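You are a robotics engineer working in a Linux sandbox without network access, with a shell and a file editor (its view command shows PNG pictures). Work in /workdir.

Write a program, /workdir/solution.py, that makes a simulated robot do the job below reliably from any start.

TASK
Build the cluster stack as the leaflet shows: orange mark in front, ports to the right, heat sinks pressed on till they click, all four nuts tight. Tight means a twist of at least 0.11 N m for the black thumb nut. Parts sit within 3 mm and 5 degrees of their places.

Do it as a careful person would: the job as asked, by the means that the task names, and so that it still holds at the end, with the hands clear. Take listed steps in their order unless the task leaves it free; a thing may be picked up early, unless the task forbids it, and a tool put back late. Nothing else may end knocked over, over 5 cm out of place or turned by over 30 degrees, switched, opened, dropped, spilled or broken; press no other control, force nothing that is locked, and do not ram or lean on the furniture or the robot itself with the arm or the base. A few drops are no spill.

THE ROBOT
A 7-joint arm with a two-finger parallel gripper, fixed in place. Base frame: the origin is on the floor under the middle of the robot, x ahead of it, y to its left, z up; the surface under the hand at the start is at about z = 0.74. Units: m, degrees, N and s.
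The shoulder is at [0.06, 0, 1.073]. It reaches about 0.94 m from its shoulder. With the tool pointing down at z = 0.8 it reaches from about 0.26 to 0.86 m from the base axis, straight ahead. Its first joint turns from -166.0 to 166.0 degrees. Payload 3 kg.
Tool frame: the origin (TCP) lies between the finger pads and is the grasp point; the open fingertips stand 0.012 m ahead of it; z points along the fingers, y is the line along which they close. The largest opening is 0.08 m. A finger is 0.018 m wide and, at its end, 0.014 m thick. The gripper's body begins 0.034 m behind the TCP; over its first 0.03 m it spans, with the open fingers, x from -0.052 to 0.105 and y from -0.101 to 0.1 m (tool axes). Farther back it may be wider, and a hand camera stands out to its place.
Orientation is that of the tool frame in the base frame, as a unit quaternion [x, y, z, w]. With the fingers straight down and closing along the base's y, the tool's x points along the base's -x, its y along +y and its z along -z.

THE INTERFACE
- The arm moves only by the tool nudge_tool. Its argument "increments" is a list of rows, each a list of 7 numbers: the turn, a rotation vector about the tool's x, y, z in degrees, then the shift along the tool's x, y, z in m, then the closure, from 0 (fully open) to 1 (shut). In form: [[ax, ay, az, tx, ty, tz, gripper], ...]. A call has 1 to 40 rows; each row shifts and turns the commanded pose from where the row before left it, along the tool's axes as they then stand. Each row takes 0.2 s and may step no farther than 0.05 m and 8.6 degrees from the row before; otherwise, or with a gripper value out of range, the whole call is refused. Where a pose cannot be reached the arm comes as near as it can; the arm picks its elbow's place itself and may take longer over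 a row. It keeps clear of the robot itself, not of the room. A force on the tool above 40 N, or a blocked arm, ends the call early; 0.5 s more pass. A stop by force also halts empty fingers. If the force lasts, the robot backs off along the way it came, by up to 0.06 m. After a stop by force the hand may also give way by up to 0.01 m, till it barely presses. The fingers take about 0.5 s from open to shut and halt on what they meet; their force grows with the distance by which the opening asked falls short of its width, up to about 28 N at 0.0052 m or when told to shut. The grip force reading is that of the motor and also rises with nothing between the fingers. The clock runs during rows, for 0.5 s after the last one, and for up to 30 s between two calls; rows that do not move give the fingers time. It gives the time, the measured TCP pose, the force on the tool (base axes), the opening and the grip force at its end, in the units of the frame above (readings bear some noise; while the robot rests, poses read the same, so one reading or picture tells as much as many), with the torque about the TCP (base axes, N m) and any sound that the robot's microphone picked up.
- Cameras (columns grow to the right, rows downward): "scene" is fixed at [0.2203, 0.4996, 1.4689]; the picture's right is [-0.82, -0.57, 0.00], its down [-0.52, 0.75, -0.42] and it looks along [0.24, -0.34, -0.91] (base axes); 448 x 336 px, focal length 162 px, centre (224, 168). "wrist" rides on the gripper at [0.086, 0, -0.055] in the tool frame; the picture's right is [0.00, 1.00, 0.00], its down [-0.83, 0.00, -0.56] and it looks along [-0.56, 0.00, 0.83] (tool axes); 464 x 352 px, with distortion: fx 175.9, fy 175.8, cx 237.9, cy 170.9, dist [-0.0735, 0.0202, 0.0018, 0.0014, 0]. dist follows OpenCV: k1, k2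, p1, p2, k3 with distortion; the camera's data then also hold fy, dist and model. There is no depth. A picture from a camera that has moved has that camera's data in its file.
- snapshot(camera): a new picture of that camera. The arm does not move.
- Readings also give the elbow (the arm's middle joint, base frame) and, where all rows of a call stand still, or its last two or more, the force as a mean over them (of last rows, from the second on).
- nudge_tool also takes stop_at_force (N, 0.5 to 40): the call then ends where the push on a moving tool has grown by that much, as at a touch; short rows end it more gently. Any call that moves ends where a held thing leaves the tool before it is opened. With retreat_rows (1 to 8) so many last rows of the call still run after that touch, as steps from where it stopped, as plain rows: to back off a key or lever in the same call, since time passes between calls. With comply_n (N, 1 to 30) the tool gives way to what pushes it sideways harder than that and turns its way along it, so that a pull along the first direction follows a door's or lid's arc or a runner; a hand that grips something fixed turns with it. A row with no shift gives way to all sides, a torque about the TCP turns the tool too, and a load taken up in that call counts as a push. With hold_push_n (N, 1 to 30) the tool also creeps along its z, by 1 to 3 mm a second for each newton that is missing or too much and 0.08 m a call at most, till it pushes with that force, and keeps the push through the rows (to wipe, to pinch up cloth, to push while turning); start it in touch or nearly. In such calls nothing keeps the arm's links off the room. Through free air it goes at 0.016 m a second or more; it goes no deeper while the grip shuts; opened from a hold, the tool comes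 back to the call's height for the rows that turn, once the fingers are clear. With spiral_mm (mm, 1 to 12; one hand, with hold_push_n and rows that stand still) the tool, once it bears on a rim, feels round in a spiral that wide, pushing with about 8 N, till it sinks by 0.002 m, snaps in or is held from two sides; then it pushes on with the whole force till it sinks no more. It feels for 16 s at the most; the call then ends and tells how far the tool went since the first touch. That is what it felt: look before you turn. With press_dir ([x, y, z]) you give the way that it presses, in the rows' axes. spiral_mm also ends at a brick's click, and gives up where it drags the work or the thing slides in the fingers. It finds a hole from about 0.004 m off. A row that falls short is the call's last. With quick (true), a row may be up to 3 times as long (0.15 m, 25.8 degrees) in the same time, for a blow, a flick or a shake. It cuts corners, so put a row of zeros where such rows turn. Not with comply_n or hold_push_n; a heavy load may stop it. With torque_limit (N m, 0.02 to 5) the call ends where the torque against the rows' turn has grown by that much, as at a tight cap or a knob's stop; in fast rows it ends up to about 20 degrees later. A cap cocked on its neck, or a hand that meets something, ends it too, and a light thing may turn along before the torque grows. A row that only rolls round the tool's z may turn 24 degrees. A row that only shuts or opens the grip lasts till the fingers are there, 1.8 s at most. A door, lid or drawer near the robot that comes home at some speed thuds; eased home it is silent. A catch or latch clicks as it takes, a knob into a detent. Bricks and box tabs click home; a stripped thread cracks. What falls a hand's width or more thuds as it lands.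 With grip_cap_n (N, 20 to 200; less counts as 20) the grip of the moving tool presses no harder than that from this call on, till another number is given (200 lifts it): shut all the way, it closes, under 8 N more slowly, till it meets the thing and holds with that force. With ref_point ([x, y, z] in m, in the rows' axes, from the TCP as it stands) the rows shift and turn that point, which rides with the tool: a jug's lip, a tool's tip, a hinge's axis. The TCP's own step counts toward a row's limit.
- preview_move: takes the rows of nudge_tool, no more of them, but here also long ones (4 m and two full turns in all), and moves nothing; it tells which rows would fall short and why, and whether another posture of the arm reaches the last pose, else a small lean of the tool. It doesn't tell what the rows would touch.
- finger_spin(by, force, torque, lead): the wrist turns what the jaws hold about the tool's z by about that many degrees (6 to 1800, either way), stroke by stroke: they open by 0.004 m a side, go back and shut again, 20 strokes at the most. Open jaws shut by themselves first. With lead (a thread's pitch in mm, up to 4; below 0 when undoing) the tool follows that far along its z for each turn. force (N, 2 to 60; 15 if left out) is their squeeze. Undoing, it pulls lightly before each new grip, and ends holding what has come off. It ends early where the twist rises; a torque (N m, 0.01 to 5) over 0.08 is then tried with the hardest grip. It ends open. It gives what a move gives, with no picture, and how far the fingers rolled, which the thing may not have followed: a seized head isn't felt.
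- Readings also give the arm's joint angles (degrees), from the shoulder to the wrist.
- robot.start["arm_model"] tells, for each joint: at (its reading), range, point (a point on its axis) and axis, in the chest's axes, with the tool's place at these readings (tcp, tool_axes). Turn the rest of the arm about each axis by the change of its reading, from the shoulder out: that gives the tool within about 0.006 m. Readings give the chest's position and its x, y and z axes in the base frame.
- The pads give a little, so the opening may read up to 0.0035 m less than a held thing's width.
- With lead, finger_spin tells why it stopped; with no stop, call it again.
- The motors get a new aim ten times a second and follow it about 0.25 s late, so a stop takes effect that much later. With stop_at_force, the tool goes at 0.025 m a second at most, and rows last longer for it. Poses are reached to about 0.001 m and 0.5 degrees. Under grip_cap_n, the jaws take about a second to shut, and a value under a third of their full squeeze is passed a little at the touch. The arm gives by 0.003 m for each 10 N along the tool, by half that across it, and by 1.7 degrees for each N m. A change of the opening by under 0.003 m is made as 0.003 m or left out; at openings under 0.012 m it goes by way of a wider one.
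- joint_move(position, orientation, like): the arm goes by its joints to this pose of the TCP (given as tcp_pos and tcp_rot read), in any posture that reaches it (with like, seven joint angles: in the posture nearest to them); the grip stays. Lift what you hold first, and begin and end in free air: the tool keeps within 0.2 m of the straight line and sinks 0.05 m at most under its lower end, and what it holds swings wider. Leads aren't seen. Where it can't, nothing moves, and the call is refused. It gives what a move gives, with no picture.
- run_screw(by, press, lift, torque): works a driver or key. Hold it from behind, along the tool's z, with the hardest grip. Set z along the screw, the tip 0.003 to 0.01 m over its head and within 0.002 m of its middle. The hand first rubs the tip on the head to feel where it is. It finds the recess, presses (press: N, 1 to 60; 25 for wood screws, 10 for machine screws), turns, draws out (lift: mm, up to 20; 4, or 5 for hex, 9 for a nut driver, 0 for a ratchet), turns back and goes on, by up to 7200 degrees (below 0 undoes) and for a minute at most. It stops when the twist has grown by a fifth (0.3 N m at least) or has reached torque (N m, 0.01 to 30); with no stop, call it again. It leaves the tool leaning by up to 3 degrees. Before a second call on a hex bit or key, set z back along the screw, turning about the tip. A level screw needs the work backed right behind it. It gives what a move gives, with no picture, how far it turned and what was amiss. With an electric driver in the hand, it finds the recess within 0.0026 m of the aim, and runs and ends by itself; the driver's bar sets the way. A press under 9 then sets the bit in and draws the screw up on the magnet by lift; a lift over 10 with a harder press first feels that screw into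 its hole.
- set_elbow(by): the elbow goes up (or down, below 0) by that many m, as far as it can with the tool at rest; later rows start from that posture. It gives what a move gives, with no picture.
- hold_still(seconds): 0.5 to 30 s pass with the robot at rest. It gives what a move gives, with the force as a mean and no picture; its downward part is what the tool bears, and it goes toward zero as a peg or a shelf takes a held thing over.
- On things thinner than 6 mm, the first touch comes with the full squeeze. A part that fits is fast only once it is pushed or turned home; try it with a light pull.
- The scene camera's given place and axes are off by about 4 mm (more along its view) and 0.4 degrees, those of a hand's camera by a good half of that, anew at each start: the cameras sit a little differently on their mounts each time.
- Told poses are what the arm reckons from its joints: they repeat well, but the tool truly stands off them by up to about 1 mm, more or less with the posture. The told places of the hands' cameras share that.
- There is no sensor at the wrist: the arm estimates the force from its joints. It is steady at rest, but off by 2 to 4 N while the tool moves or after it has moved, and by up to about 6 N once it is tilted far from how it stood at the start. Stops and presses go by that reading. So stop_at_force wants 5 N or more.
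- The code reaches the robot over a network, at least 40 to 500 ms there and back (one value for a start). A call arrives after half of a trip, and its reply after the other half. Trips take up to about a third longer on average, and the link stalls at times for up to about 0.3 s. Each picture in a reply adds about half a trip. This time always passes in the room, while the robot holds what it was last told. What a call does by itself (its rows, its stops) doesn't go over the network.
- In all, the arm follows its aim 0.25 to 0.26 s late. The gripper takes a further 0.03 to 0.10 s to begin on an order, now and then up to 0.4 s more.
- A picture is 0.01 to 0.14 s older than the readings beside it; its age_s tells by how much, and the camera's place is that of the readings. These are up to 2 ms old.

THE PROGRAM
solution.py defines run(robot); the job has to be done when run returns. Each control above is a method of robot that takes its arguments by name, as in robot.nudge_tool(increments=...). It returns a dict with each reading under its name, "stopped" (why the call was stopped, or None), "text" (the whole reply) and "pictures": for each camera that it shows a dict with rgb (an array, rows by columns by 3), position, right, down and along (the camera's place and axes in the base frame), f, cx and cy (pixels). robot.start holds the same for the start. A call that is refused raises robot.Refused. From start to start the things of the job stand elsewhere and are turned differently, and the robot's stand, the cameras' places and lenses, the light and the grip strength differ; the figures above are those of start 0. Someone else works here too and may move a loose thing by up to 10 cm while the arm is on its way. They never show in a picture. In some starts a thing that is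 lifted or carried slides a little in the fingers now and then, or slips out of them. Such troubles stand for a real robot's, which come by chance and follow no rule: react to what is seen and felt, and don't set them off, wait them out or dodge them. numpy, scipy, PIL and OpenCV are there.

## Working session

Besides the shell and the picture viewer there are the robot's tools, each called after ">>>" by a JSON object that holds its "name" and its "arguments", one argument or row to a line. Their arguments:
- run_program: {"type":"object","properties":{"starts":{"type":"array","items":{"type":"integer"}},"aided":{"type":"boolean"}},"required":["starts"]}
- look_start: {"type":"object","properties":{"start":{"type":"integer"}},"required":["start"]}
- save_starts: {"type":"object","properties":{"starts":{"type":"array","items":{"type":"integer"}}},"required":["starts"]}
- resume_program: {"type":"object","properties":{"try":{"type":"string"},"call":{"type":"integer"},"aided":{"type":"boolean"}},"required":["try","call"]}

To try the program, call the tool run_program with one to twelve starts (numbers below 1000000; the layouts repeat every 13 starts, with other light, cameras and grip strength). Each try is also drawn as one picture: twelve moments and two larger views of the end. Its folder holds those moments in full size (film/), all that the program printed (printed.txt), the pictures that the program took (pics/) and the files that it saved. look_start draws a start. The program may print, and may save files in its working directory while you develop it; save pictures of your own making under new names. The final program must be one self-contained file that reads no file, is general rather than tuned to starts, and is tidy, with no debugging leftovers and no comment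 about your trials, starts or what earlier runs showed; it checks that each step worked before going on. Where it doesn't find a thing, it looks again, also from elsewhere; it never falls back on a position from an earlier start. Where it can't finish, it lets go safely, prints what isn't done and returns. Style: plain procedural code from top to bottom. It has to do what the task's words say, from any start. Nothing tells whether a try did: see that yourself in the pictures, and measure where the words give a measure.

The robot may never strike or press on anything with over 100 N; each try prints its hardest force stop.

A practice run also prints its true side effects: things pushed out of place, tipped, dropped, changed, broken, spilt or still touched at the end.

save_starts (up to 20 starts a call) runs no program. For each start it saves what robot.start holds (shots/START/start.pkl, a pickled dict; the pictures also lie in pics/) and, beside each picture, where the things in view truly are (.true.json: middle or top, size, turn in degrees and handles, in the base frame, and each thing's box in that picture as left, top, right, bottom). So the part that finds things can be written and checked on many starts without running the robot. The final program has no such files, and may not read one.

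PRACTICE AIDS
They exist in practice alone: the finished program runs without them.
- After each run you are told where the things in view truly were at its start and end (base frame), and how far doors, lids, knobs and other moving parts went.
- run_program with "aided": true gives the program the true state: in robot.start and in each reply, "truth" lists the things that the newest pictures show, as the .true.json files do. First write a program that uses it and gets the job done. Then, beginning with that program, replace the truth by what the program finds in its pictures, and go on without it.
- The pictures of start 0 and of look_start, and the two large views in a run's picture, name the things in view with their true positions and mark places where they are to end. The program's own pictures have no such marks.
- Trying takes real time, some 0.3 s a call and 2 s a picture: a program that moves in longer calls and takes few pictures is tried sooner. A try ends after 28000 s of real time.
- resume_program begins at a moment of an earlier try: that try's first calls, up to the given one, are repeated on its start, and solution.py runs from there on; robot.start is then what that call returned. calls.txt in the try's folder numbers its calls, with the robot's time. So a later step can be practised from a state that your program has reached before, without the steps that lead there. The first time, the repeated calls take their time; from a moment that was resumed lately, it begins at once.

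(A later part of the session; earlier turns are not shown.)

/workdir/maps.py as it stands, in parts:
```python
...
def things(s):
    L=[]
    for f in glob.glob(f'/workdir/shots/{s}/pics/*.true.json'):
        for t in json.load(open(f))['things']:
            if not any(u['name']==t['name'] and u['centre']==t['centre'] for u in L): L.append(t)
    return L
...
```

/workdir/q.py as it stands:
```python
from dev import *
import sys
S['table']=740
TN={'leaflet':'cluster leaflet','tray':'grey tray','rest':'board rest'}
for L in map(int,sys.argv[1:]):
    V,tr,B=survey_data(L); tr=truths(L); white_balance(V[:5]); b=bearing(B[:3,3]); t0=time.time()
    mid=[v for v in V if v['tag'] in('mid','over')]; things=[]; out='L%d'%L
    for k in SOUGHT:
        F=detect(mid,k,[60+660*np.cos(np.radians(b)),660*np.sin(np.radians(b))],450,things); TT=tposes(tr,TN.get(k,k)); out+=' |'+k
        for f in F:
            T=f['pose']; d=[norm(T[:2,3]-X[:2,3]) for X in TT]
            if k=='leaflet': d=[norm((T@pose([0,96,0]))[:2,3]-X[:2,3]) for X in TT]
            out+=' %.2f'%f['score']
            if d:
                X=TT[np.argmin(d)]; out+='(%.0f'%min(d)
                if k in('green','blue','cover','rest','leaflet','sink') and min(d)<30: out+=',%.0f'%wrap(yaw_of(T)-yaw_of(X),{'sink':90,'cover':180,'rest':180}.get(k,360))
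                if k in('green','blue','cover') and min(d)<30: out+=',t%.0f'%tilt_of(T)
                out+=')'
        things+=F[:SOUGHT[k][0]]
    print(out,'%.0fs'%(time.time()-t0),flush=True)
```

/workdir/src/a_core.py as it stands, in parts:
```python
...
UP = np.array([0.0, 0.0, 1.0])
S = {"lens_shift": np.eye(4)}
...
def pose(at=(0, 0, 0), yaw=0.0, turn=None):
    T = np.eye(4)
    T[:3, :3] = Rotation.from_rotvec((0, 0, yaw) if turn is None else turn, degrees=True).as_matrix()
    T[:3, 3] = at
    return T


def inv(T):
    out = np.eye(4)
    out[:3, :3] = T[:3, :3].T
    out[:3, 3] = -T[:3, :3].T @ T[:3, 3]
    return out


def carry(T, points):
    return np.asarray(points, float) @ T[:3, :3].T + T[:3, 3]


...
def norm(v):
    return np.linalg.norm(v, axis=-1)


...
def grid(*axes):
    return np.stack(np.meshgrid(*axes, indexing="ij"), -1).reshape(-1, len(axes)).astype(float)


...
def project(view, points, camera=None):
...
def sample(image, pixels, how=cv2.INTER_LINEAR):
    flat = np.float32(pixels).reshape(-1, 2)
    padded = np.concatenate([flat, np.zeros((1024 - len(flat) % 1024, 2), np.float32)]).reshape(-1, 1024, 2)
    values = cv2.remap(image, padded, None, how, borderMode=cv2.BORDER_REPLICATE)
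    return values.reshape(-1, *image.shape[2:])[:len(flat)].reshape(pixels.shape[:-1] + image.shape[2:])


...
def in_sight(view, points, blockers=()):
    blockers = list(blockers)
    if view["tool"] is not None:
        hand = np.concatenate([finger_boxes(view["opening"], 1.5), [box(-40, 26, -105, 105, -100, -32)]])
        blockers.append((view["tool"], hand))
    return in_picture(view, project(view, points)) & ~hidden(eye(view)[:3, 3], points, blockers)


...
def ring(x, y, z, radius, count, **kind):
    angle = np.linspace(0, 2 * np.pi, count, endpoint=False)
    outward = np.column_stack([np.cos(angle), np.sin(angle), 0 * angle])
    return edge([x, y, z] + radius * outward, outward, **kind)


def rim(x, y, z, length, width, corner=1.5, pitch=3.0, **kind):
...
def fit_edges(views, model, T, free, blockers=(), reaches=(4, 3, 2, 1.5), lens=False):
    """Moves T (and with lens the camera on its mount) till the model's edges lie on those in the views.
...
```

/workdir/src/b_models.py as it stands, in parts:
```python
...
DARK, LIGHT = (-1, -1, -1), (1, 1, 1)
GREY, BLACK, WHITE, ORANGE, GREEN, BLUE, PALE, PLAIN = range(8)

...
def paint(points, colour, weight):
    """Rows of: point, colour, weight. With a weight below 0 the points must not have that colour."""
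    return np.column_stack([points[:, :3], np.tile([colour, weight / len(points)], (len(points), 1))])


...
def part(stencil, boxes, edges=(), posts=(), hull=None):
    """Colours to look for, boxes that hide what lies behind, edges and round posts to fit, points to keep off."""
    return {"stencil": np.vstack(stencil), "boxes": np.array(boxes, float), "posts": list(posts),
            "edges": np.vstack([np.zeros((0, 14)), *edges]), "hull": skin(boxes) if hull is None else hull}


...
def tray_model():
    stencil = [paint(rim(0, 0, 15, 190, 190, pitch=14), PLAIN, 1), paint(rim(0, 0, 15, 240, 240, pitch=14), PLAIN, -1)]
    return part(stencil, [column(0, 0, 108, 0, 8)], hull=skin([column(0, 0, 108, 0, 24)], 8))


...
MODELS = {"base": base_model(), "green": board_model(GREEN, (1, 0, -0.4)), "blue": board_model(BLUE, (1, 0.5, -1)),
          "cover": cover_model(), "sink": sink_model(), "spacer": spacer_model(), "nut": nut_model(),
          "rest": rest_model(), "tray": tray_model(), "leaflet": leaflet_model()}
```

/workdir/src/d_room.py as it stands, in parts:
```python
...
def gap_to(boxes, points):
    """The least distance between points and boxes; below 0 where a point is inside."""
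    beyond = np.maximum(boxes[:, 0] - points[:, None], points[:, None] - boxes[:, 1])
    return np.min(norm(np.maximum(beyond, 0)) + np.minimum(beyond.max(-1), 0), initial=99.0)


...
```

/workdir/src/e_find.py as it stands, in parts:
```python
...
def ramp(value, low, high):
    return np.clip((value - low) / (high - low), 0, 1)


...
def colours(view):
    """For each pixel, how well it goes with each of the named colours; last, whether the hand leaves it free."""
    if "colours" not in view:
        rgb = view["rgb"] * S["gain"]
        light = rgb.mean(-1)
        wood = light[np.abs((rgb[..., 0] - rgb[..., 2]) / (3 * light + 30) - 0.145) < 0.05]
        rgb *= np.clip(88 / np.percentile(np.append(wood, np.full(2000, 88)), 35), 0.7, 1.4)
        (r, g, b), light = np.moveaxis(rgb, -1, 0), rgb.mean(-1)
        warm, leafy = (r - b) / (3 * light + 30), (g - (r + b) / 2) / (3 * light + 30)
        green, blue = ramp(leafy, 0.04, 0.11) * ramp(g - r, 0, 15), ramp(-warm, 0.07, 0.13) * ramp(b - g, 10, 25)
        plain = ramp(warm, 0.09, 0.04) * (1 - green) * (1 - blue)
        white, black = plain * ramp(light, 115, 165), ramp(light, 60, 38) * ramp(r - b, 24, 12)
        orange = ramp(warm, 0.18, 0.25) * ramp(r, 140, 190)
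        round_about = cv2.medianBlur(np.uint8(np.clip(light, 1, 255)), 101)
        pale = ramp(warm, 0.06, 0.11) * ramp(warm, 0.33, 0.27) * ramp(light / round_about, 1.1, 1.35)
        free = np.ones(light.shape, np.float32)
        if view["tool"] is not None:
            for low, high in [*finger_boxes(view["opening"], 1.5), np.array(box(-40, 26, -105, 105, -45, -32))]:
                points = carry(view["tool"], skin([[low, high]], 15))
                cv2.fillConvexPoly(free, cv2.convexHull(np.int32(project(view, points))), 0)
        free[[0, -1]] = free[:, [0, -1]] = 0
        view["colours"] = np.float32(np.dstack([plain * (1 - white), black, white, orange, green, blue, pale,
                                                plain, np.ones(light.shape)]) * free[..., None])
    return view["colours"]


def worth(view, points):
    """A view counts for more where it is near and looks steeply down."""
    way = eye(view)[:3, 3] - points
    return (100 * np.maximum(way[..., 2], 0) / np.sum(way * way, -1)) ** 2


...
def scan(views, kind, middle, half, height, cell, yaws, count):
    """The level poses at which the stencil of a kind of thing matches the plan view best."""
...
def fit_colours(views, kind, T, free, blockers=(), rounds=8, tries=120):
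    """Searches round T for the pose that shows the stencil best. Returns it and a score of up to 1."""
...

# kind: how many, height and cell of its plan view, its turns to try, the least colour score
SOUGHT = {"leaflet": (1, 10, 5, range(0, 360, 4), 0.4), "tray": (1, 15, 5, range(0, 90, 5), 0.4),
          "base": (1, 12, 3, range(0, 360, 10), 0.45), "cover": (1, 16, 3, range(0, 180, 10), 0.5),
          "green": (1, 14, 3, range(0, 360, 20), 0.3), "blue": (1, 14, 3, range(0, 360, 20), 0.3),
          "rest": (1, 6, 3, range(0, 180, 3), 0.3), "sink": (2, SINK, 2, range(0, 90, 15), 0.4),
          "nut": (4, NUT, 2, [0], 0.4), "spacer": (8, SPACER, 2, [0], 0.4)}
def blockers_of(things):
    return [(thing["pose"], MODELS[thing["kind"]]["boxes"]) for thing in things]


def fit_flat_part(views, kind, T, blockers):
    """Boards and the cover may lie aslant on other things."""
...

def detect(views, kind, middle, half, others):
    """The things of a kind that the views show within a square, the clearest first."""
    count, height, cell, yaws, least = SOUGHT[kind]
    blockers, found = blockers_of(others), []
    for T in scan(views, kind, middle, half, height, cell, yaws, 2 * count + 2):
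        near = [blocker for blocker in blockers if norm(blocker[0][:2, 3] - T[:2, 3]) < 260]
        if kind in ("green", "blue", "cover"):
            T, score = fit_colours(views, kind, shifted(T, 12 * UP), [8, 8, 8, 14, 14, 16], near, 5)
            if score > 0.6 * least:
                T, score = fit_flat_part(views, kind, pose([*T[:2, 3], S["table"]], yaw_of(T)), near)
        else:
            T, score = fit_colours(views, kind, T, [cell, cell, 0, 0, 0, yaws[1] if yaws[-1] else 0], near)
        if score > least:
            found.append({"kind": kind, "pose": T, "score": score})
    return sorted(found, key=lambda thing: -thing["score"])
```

```bash
cd /workdir; python3 - <<'E'
s=open('src/b_models.py').read()
s=s.replace('GREY, BLACK, WHITE, ORANGE, GREEN, BLUE, PALE, PLAIN = range(8)','PLAIN, BLACK, WHITE, ORANGE, GREEN, BLUE, PALE, WOOD = range(8)')
s=s.replace('GREY','PLAIN')
s=s.replace('''[paint(rim(0, 0, 15, 190, 190, pitch=14), PLAIN, 1), paint(rim(0, 0, 15, 240, 240, pitch=14), PLAIN, -1)]''',
'''[paint(rim(0, 0, 15, 190, 190, pitch=14), WHITE, 0.5), paint(rim(0, 0, 15, 240, 240, pitch=14), WOOD, 0.5),
               paint(rim(0, 0, 15, 240, 240, pitch=14), PLAIN, -1)]''')
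open('src/b_models.py','w').write(s)
s=open('src/e_find.py').read()
s=s.replace('''np.dstack([plain * (1 - white), black, white, orange, green, blue, pale,
                                                plain, np.ones(light.shape)]) * free[..., None])''','''np.dstack([plain, black, white, orange, green, blue, pale, wood, free])
                                     * free[..., None])''')
s=s.replace('''        wood = light[np.abs''','''        brown = light[np.abs''').replace('np.append(wood,','np.append(brown,')
s=s.replace('''        free = np.ones''','''        wood = ramp(warm, 0.04, 0.08) * ramp(warm, 0.3, 0.24) * ramp(leafy, -0.05, -0.03) * ramp(light, 185, 160)
        free = np.ones''')
i=s.index('def detect(')
s=s[:i]+'''def fit_round_or_square(views, kind, T, blockers):
    """Edge fit of a small part. The pins of a heat sink look alike, so it is also tried a pin aside."""
    if kind != "sink":
        return fit_edges(views, MODELS[kind], T, [3, 3, 0, 0, 0, 0], blockers, (3, 2, 1.5))
    free = [2, 2, 0, 0, 0, 6]
    T = max((fit_edges(views, MODELS[kind], T @ pose(yaw=yaw), free, blockers, (2, 1.5, 1.5))
             for yaw in (0, -12, 12, -25, 25, 45)), key=lambda fit: fit[1])[0]
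    T = max((T @ pose(4.86 * step) for step in grid((-1, 0, 1), (-1, 0, 1), [0])),
            key=lambda T: fit_colours(views, kind, T, [0] * 6, blockers, 1, 8)[1]
            + fit_edges(views, MODELS[kind], T, free, blockers, [1.5])[1])
    return fit_edges(views, MODELS[kind], T, free, blockers, (1.5, 1.5))


def is_taken(T, others):
    """Whether a small part at T would be behind the leaflet or inside one of the other things."""
    for thing in others:
        at = carry(inv(thing["pose"]), [T[:3, 3] + 8 * UP])
        if thing["kind"] == "leaflet" and at[0, 1] > 0 and abs(at[0, 0]) < 215 + at[0, 1]:
            return True
        if gap_to(MODELS[thing["kind"]]["boxes"], at) < (12 if thing["kind"] == "tray" else 3):
            return True
    return False


def wood_round(views, at):
    points = ring(*at[:2], S["table"], 32, 24)[:, :3]
    total = sum(sample(colours(view), project(view, points)) * worth(view, points)[:, None] for view in views)
    return total[:, WOOD].sum() / (total[:, -1].sum() + 1e-6)


def detect(views, kind, middle, half, others):
    """The things of a kind that the views show within a square, the clearest first."""
    count, height, cell, yaws, least = SOUGHT[kind]
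    found = []
    for T in scan(views, kind, middle, half, height, cell, yaws, 2 * count + 4 if count > 1 else 3):
        near = [(at, boxes + [[-2], [2]]) for at, boxes in blockers_of(others) if norm(at[:2, 3] - T[:2, 3]) < 260]
        if kind in FLAT:
            if is_taken(T, [thing for thing in others if thing["kind"] == "leaflet"]):
                continue
            T, score = fit_flat_part(views, kind, T, near)
        else:
            T, score = fit_colours(views, kind, T, [cell, cell, 0, 0, 0, yaws[1] if yaws[-1] else 0], near)
        support = 0
        if kind in SMALL and score > least:
            if is_taken(T, others + found) or wood_round(views, T[:3, 3]) < 0.25:
                continue
            best = sorted(views, key=lambda view: -(worth(view, T[:3, 3]) * in_sight(view, [T[:3, 3]])[0]))[:4]
            T, support = fit_round_or_square(best, kind, T, near)
        if score > least:
            found.append({"kind": kind, "pose": T, "score": score, "support": support})
            if count == 1 and score > 0.75:
                break
    return sorted(found, key=lambda thing: -thing["score"])
'''
s=s.replace('''# kind: how many''','''FLAT, SMALL = ("green", "blue", "cover"), ("sink", "nut", "spacer")
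# kind: how many''')
open('src/e_find.py','w').write(s)
s=open('q.py').read()
s=s.replace("        for f in F:","        for f in (F if k in SMALL else F[:1]):").replace("out+=' %.2f'%f['score']","out+=' %.0f'%(100*f['score'])+('/%.0f'%(100*f['support']) if k in SMALL else '')")
open('q.py','w').write(s)
E
(python3 q.py 0 1 2 3 4 5 6 > o1.txt &  python3 q.py 7 8 9 10 11 12 > o2.txt; wait); cat o1.txt o2.txt
```

```text
L0 |leaflet 84 |tray 58(6) |base 71(1) |cover 93(0,-1,t2) |green 96(1,1,t1) |blue 79(2,-1,t3) |rest 76(1,0) |sink 91/99(0,0) 73/91(1,0) 61/0(784) 55/34(100) |nut 97/97(0) 96/97(1) 94/100(0) 93/98(1) 67/49(715) 47/46(242) |spacer 91/93(0) 91/97(0) 90/97(1) 90/97(0) 89/99(1) 83/97(0) 76/99(1) 73/93(0) 58/66(100) 10s
L1 |leaflet 75(8,1) |tray 56(7) |base 87(1) |cover 87(1,-1,t1) |green 94(2,-1,t5) |blue 96(2,0,t1) |rest 85(3,-0) |sink 92/98(1,-0) 83/89(0,0) 55/29(317) 41/21(429) |nut 77/40(100) 65/85(2) 62/79(1) 59/79(1) 56/40(78) 56/80(1) 56/42(87) |spacer 96/93(1) 96/96(0) 93/91(1) 91/90(0) 90/88(1) 89/83(0) 88/91(1) 80/86(1) 49/40(272) 46/36(271) 40/37(276) 12s
L2 |leaflet 81 |tray 51(273) |base 65(325) |cover 95(3,-2,t2) |green 95(2,-1,t5) |blue 53(519) |rest 71(4,0) |sink 90/82(2,0) 79/65(3,1) 52/22(63) 50/21(137) 48/17(40) |nut 91/63(3) 85/75(3) 59/62(2) 58/75(1) 53/34(244) 51/33(334) |spacer 94/88(2) 91/88(2) 91/87(2) 88/80(2) 13s
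L3 |leaflet 83(6,1) |tray 63(4) |base 84(2) |cover 95(0,-1,t1) |green 93(3,-1,t19) |blue 97(0,1,t2) |rest 79(4,-0) |sink 85/98(0,0) 64/91(0,1) 59/21(548) |nut 85/96(0) 73/90(0) 71/84(1) 54/58(213) 49/81(1) 42/48(105) |spacer 92/97(1) 91/93(1) 86/94(0) 83/92(1) 82/95(1) 76/94(1) 74/95(1) 73/96(0) 55/45(351) 11s
L4 |leaflet 68 |tray 80(2) |base 59(0) |cover 95(3,-2,t2) |green 91(2,1,t1) |blue 83(5,-2,t18) |rest 73 |sink 71/77(6,1) 68/95(1,-0) |nut 97/97(139) 68/90(1) 62/91(1) |spacer 94/94(0) 91/96(1) 91/97(1) 91/90(2) 90/96(1) 88/93(1) 85/93(1) 84/93(1) 42/41(311) 11s
L5 |leaflet 75(4,1) |tray 66(2) |base 89(2) |cover 89(1,-1,t1) |green 92(1,0,t9) |blue 92(1,0,t2) |rest 66(6,2) |sink 91/96(2,0) 74/88(2,-0) 57/20(424) 56/19(508) |nut 98/54(355) 89/95(1) 74/99(2) 63/96(2) 50/62(191) 42/35(186) |spacer 93/92(1) 93/95(2) 93/80(1) 90/97(1) 89/91(1) 89/96(1) 80/49(143) 76/92(1) 62/95(1) 44/38(149) 9s
L6 |leaflet 74 |tray 51(600) |base 77(1) |cover 90(2,1,t2) |green 86(4,-0,t12) |blue 81(1,1,t3) |rest 73(2,1) |sink 54/24(148) |nut 50/55(551) 45/48(492) |spacer 90/95(2) 88/93(1) 88/95(1) 87/60(111) 87/95(2) 87/93(2) 53/44(234) 51/37(104) 6s
L7 |leaflet 55 |tray 82(3) |base 82(1) |cover 92(1,-2,t3) |green 79(4,1,t15) |blue 68(25,150,t31) |rest 81(5,1) |sink 65/88(1,-0) 61/30(168) |nut 98/97(1) 96/96(0) 94/100(1) 94/96(1) 50/40(199) 44/52(187) |spacer 93/97(2) 92/94(2) 92/96(1) 91/94(1) 89/100(2) 89/91(2) 88/92(1) 80/87(3) 68/48(272) 56/46(231) 51/46(261) 46/60(176) 46/47(243) 12s
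L8 |leaflet 83(6,0) |tray 65(3) |base 81(0) |cover 93(1,0,t3) |green 77(1,-0,t2) |blue 84(1,1,t1) |rest 79(4,0) |sink 90/95(0,0) 79/84(0,0) 49/25(77) 48/23(83) |nut 97/70(1) 94/85(2) 94/71(1) 77/71(2) 60/58(426) 42/70(300) |spacer 94/87(1) 93/90(1) 92/92(1) 90/83(2) 90/87(1) 87/83(1) 86/84(0) 86/95(3) 11s
L9 |leaflet 81(3,-1) |tray 59(7) |base 62(1) |cover 95(1,0,t2) |green 95(3,-0,t8) |blue 87(2,2,t3) |rest 58(58) |sink 88/99(1,0) 86/100(1,-0) 51/23(490) 49/24(322) 44/26(402) |nut 73/41(258) 68/95(2) 68/89(1) 65/55(193) 61/44(146) 56/87(1) |spacer 94/97(0) 93/97(1) 90/99(1) 87/98(1) 87/94(1) 87/90(0) 81/98(1) 79/99(0) 61/55(89) 49/39(76) 10s
L10 |leaflet 68 |tray 75(4) |base 76(1) |cover 88(2,-0,t1) |green 54(13,1,t8) |blue 81(3,5,t14) |rest 67(3,2) |sink 77/51(14,3) 73/76(3,-0) |nut 98/94(2) 92/93(3) 86/91(3) 69/97(2) 60/45(496) 54/70(352) |spacer 93/88(2) 92/87(1) 89/88(2) 88/90(3) 88/92(2) 88/90(2) 81/98(3) 70/81(3) 64/54(213) 54/56(223) 54/58(232) 51/37(229) 11s
L11 |leaflet 77 |tray 62(10) |base 68(1) |cover 93(2,-0,t0) |green 89(6,0,t15) |blue 74(2,1,t2) |rest 77(5,2) |sink 91/93(3,0) 78/94(2,1) 69/47(357) |nut 96/85(3) 81/82(1) 73/86(1) 52/87(1) |spacer 96/92(2) 93/85(2) 93/84(1) 92/90(1) 92/91(2) 91/89(2) 91/85(3) 90/91(2) 47/39(302) 10s
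L12 |leaflet 82(6,1) |tray 51(23) |base 76(367) |cover 94(1,-1,t3) |green 83(3,-1,t25) |blue 83(3,1,t3) |rest 78(8,0) |sink 81/100(1,0) 50/23(434) 44/18(293) |nut 90/93(1) 83/96(1) 60/36(131) 60/94(1) 52/95(2) 44/33(143) |spacer 93/97(1) 88/98(1) 82/96(1) 82/96(1) 80/99(1) 77/94(1) 76/92(1) 72/97(1) 55/52(168) 48/37(281) 10s
```

```bash
cd /workdir; grep -E "held|seat|press" runs/015*/printed.txt | cut -c1-170 | head -40; sed -n '/^def trial/,$p' runs/016*/solution.py | cut -c1-230;  cut -c1-260 runs/016*/printed.txt | tail -14
```

```text
   held green [0.37 0.13 0.01] yaw -0.03 turn [-0.22 -0.04] 0.95 
seat | tool [525.2 280.3 780.8] F [-0.6, 0.5, 1.6] w 0.0206 28.9 False {}
   held sink [-0.01  0.08  0.12] yaw 0.09 turn [-0. -0.] 0.99 
press | tool [485.4 303.3 779.4] F [-1.4, -1.7, 12.2] w 0.0262 29.5 False {'heard': 'snap'}
   held spacer [ 0.53 -0.29 -0.04] yaw 0.00 turn [0. 0.] 0.92 
seat (0, 0) | tool [538.2 297.2 794.8] F [-0.6, -0.4, -0.6] w 0.0107 29.3 False {}
   held spacer [-0.09 -0.36  0.09] yaw 0.00 turn [0. 0.] 0.53 [39.18 21.84 29.06] yaw 80.16 turn [0.28 0.04]
   held spacer [-0.06  0.43 -0.08] yaw -0.00 turn [-0.  0.] 0.88 
seat (1, 0) | tool [473.1 339.8 793.1] F [-0.8, -0.4, -1.2] w 0.0109 29.3 False {}
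   held spacer [ 0.25  0.5  -0.04] yaw 0.00 turn [0. 0.] 0.66 [-38.83  22.68  28.24] yaw 60.08 turn [ 0.16 -0.08]
   held spacer [-0.06  0.22 -0.15] yaw 0.00 turn [0. 0.] 0.90 
seat (0, 1.4) | tool [448.5 304.3 846.5] F [-0.5, -1.2, -0.4] w 0.0107 29.2 True {}
   held spacer [ 0.07  0.02 -0.11] yaw 0.00 turn [0. 0.] 0.98 [-39.4  -20.6   81.07] yaw -10.00 turn [-0.09 -0.37]
seat2 | tool [448.3 303.3 793.8] F [0.0, -1.3, -1.3] w 0.0107 29.2 False {}
   held spacer [ 0.26 -0.32 -0.11] yaw 0.00 turn [0. 0.] 0.88 
seat (-1.8, 0) | tool [513.2 260.1 794.7] F [1.9, -1.9, -1.4] w 0.0111 28.9 False {}
   held spacer [ 0.32 -0.43 -0.07] yaw 0.00 turn [0. 0.] 0.68 [ 38.23 -22.56  29.09] yaw 109.80 turn [ 0.28 -0.08]
   held blue [0.02 0.1  0.18] yaw -0.08 turn [-0.2   0.01] 0.99 
seat | tool [524.8 279.5 803.6] F [1.0, -0.7, -1.7] w 0.0206 29.4 False {}
   held sink [-0.39  0.27 -0.26] yaw 0.10 turn [-0. -0.] 0.93 
press | tool [486.  303.  804.3] F [-4.0, -5.9, 19.2] w 0.0262 29.3 False {'heard': 'snap'}
   held spacer [0.24 0.59 0.  ] yaw 0.00 turn [ 0. -0.] 0.96 
seat (0, -2.2) | tool [537.8 296.4 822.8] F [1.3, 3.5, -3.4] w 0.0109 29.1 True {}
   held spacer [0.25 0.08 0.06] yaw -0.00 turn [0. 0.] 0.61 [39.24 21.26 59.33] yaw 10.21 turn [-0.04  0.26]
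seat2 | tool [538.4 297.  817.4] F [1.1, -1.1, -2.5] w 0.0109 29.3 False {}
   held spacer [-0.06  0.26 -0.09] yaw 0.00 turn [0. 0.] 0.84 
seat (2.6, 0) | tool [476.1 339.8 846.9] F [1.1, -0.6, -2.6] w 0.0111 29.0 True {}
   held spacer [-0.05  0.54 -0.28] yaw 0.00 turn [0. 0.] 0.91 [-37.07  24.6   81.94] yaw 59.87 turn [-0.  0.]
seat2 | tool [473.  339.5 818.2] F [1.0, -0.6, -0.8] w 0.0111 28.8 False {}
   held spacer [ 1.12  0.18 -0.08] yaw -0.00 turn [ 0. -0.] 1.00 
seat (0, 0) | tool [448.7 302.5 817.5] F [1.9, 0.4, -2.1] w 0.0109 28.8 False {}
   held spacer [1.13 0.02 0.15] yaw -0.00 turn [-0.  0.] 0.67 [-37.99 -21.85  52.74] yaw -29.95 turn [ 0.32 -0.04]
   held spacer [ 0.59 -0.01 -0.12] yaw -0.00 turn [ 0. -0.] 0.96 
seat (0, 0) | tool [514.1 259.3 817.2] F [0.7, -0.9, -1.0] w 0.0107 29.3 False {}
   held spacer [ 0.64 -0.1  -0.09] yaw 0.00 turn [0. 0.] 0.75 [ 39.36 -21.67  52.65] yaw 10.19 turn [-0.02 -0.12]
def trial(robot):
    resume(robot,'015_start8'); P=lambda kind:[t for t in S['things'] if t['kind']==kind]
    B=P('base')[0]['pose']; t=P('cover')[0]
    G=meas(t,[3,3,2,0,0,3])
    grasp=best([g for g in (upright(G@pose([0,0,8]),y) for y in (0,180)) if reach_left(B@inv(G)@g)>0],68,obstacles(t))
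    grab(grasp,68); H=inv(S['tool'])@G; rise(800); H=held('cover',H,[2,2,2,3,3,3])
    goal=B@pose([0,0,ROD_TIP+4])@inv(H)
    travel(shifted(goal,[0,0,15])); move(goal); settle(goal,0.3)
    down_to(S['tool'][2,3]-(ROD_TIP+4-68),1.5,7); say('seat'); held('cover',H,[2,2,2,3,3,3],B)
    follow([S['aim']],opening=68); rise(880); t['pose']=B@pose([0,0,69.2]); B=rebase(B)
    t=P('nut')[0]; G=pose(meas(t,[3,3,2,0,0,0])[:3,3])
    grasp=best([upright(G@pose([0,0,15]),y) for y in range(0,360,10)],28,obstacles(t))
    grab(grasp,28); H=inv(S['tool'])@G; rise(800); H=held('nut',H,[2,2,.3,0,0,0])
    goal=best([B@pose([*RODS[0],86],y)@inv(H) for y in range(0,360,10)],28,obstacles(t))
    travel(shifted(goal,[0,0,10])); move(goal); settle(goal,0.25)
    ok=down_to(S['tool'][2,3]-12,1,6); say('seat'); held('nut',H,[2,2,2,0,0,0],B)
    pickle.dump({k:S[k] for k in ('things','lens_shift','mounts')},open('state.pkl','wb'))
    for k in range(3):
        note(robot.finger_spin(by=360,lead=1.0,torque=0.15,force=15)); S['aim']=S['tool']; look('spin'); say('spin'); print(tr('nut')[:0],[(u['centre'],u['yaw']) for u in TRUTH['now'] if 'nut' in u['name'] and u['centre'][2]>.8])
    print(S['reply']['text'])
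t: 825.8
tcp_pos: [0.5376, 0.2962, 0.8298]
tcp_rot: [-0.466, 0.885, 0.002, 0.005]
ft_force: [1.6, -1.9, -2.6]
mean force: [1.58, -1.96, -2.65]
ft_torque: [0.28, 0.2, -0.03]
width: 0.0281
grip_force: 0.1
joint angles: [26.7, 24.8, 4.9, 124.9, -3.8, 29.8, -21.1]
elbow: [0.2422, 0.0989, 1.325]
chest position: [0.0001, -0.0, 1.073]
chest axes: [[1.0, 0.0, 0.0], [0.0, 1.0, 0.0], [0.0, 0.0, 1.0]]
fingers rolled: 360.0
strokes: 4
```

```bash
cd /workdir; sed -n '/^def trial/,$p' runs/019*/solution.py | cut -c1-230;  cut -c1-330 runs/019*/printed.txt | tail -12; sed -n '/^def trial/,$p' runs/020*/solution.py | cut -c1-230
```

```text
def trial(robot):
    resume(robot,'016_start8'); P=lambda kind:[t for t in S['things'] if t['kind']==kind]
    def ny(): look(); return [(u['yaw']) for u in TRUTH['now'] if 'nut' in u['name'] and u['centre'][2]>.8]
    def tz(n=8):
        a=np.array([note(robot.hold_still(seconds=0.5))['ft_torque'][2] for k in range(n)]); return '%.3f+-%.3f'%(a.mean(),a.std())
    print('rest',tz(),[ (k,v) for k,v in note(robot.hold_still(seconds=5)).items() if 'torq' in k or 'mean' in k])
    A=S['aim']
    for op in (28,0):
      for lim in (0.06,0.1,0.14,0.18,0.24):
        follow([S['aim']],opening=28); move(A); follow([A@pose(yaw=-4),A@pose(yaw=2)]); follow([S['aim']],opening=op); y0=tool_angles(S['tool'])[0]; t0=tz(5)
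        B=S['aim']; ok=follow([B@pose(yaw=1.5*k) for k in range(1,13)],torque_limit=lim); y1=tool_angles(S['tool'])[0]; t1=tz(5)
        follow([S['aim']],opening=28); print(op,lim,'free' if ok else 'STOP','%.1f'%(y0-y1),ny(),t0,t1,tz(5))
rest -0.122+-0.004 [('mean force', [0.49, -1.18, -1.71]), ('ft_torque', [0.36, 0.18, -0.13])]
28 0.06 STOP 1.1 [-57.0] 0.120+-0.006 -0.002+-0.007 -0.002+-0.007
28 0.1 STOP 2.7 [-57.0] 0.016+-0.008 0.124+-0.010 0.128+-0.004
28 0.14 free 18.1 [-57.0] 0.142+-0.004 0.112+-0.007 0.112+-0.007
28 0.18 free 17.9 [-57.0] 0.118+-0.004 0.044+-0.005 0.052+-0.004
28 0.24 free 18.1 [-57.0] 0.054+-0.005 0.084+-0.005 0.074+-0.008
0 0.06 STOP 0.1 [-57.0] 0.014+-0.026 0.276+-0.048 0.234+-0.010
0 0.1 STOP 0.4 [-58.0] 0.110+-0.024 0.092+-0.015 0.080+-0.006
0 0.14 STOP 1.3 [-59.0] 0.074+-0.044 -0.076+-0.027 -0.078+-0.004
0 0.18 STOP 1.3 [-59.0] -0.062+-0.010 0.062+-0.022 0.052+-0.007
0 0.24 free 18.2 [-62.0] 0.148+-0.044 -0.054+-0.008 -0.042+-0.007
def trial(robot):
    resume(robot,'016_start8'); P=lambda kind:[t for t in S['things'] if t['kind']==kind]
    B=rebase(P('base')[0]['pose'])
    g=max((upright(B@pose([0,0,71+6]),y) for y in (0,180)),key=lambda T:tool_angles(T)[0]); travel(shifted(g,[0,0,30])); follow([S['aim']],opening=70); down_to(g[2,3],2,7); follow([S['aim']],opening=0); say('grip')
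    H=inv(S['tool'])@B
    move(nudged(S['aim'],np.array([0,0,0,0,0,-100.])),step=5); say('turned'); held('base',H,[3,3,0,0,0,3])
    move(nudged(S['aim'],np.array([-30,60,0,0,0,0.])),step=4); say('slid'); held('base',H,[3,3,0,0,0,3]); follow([S['aim']],opening=70); rise(900); look()
```

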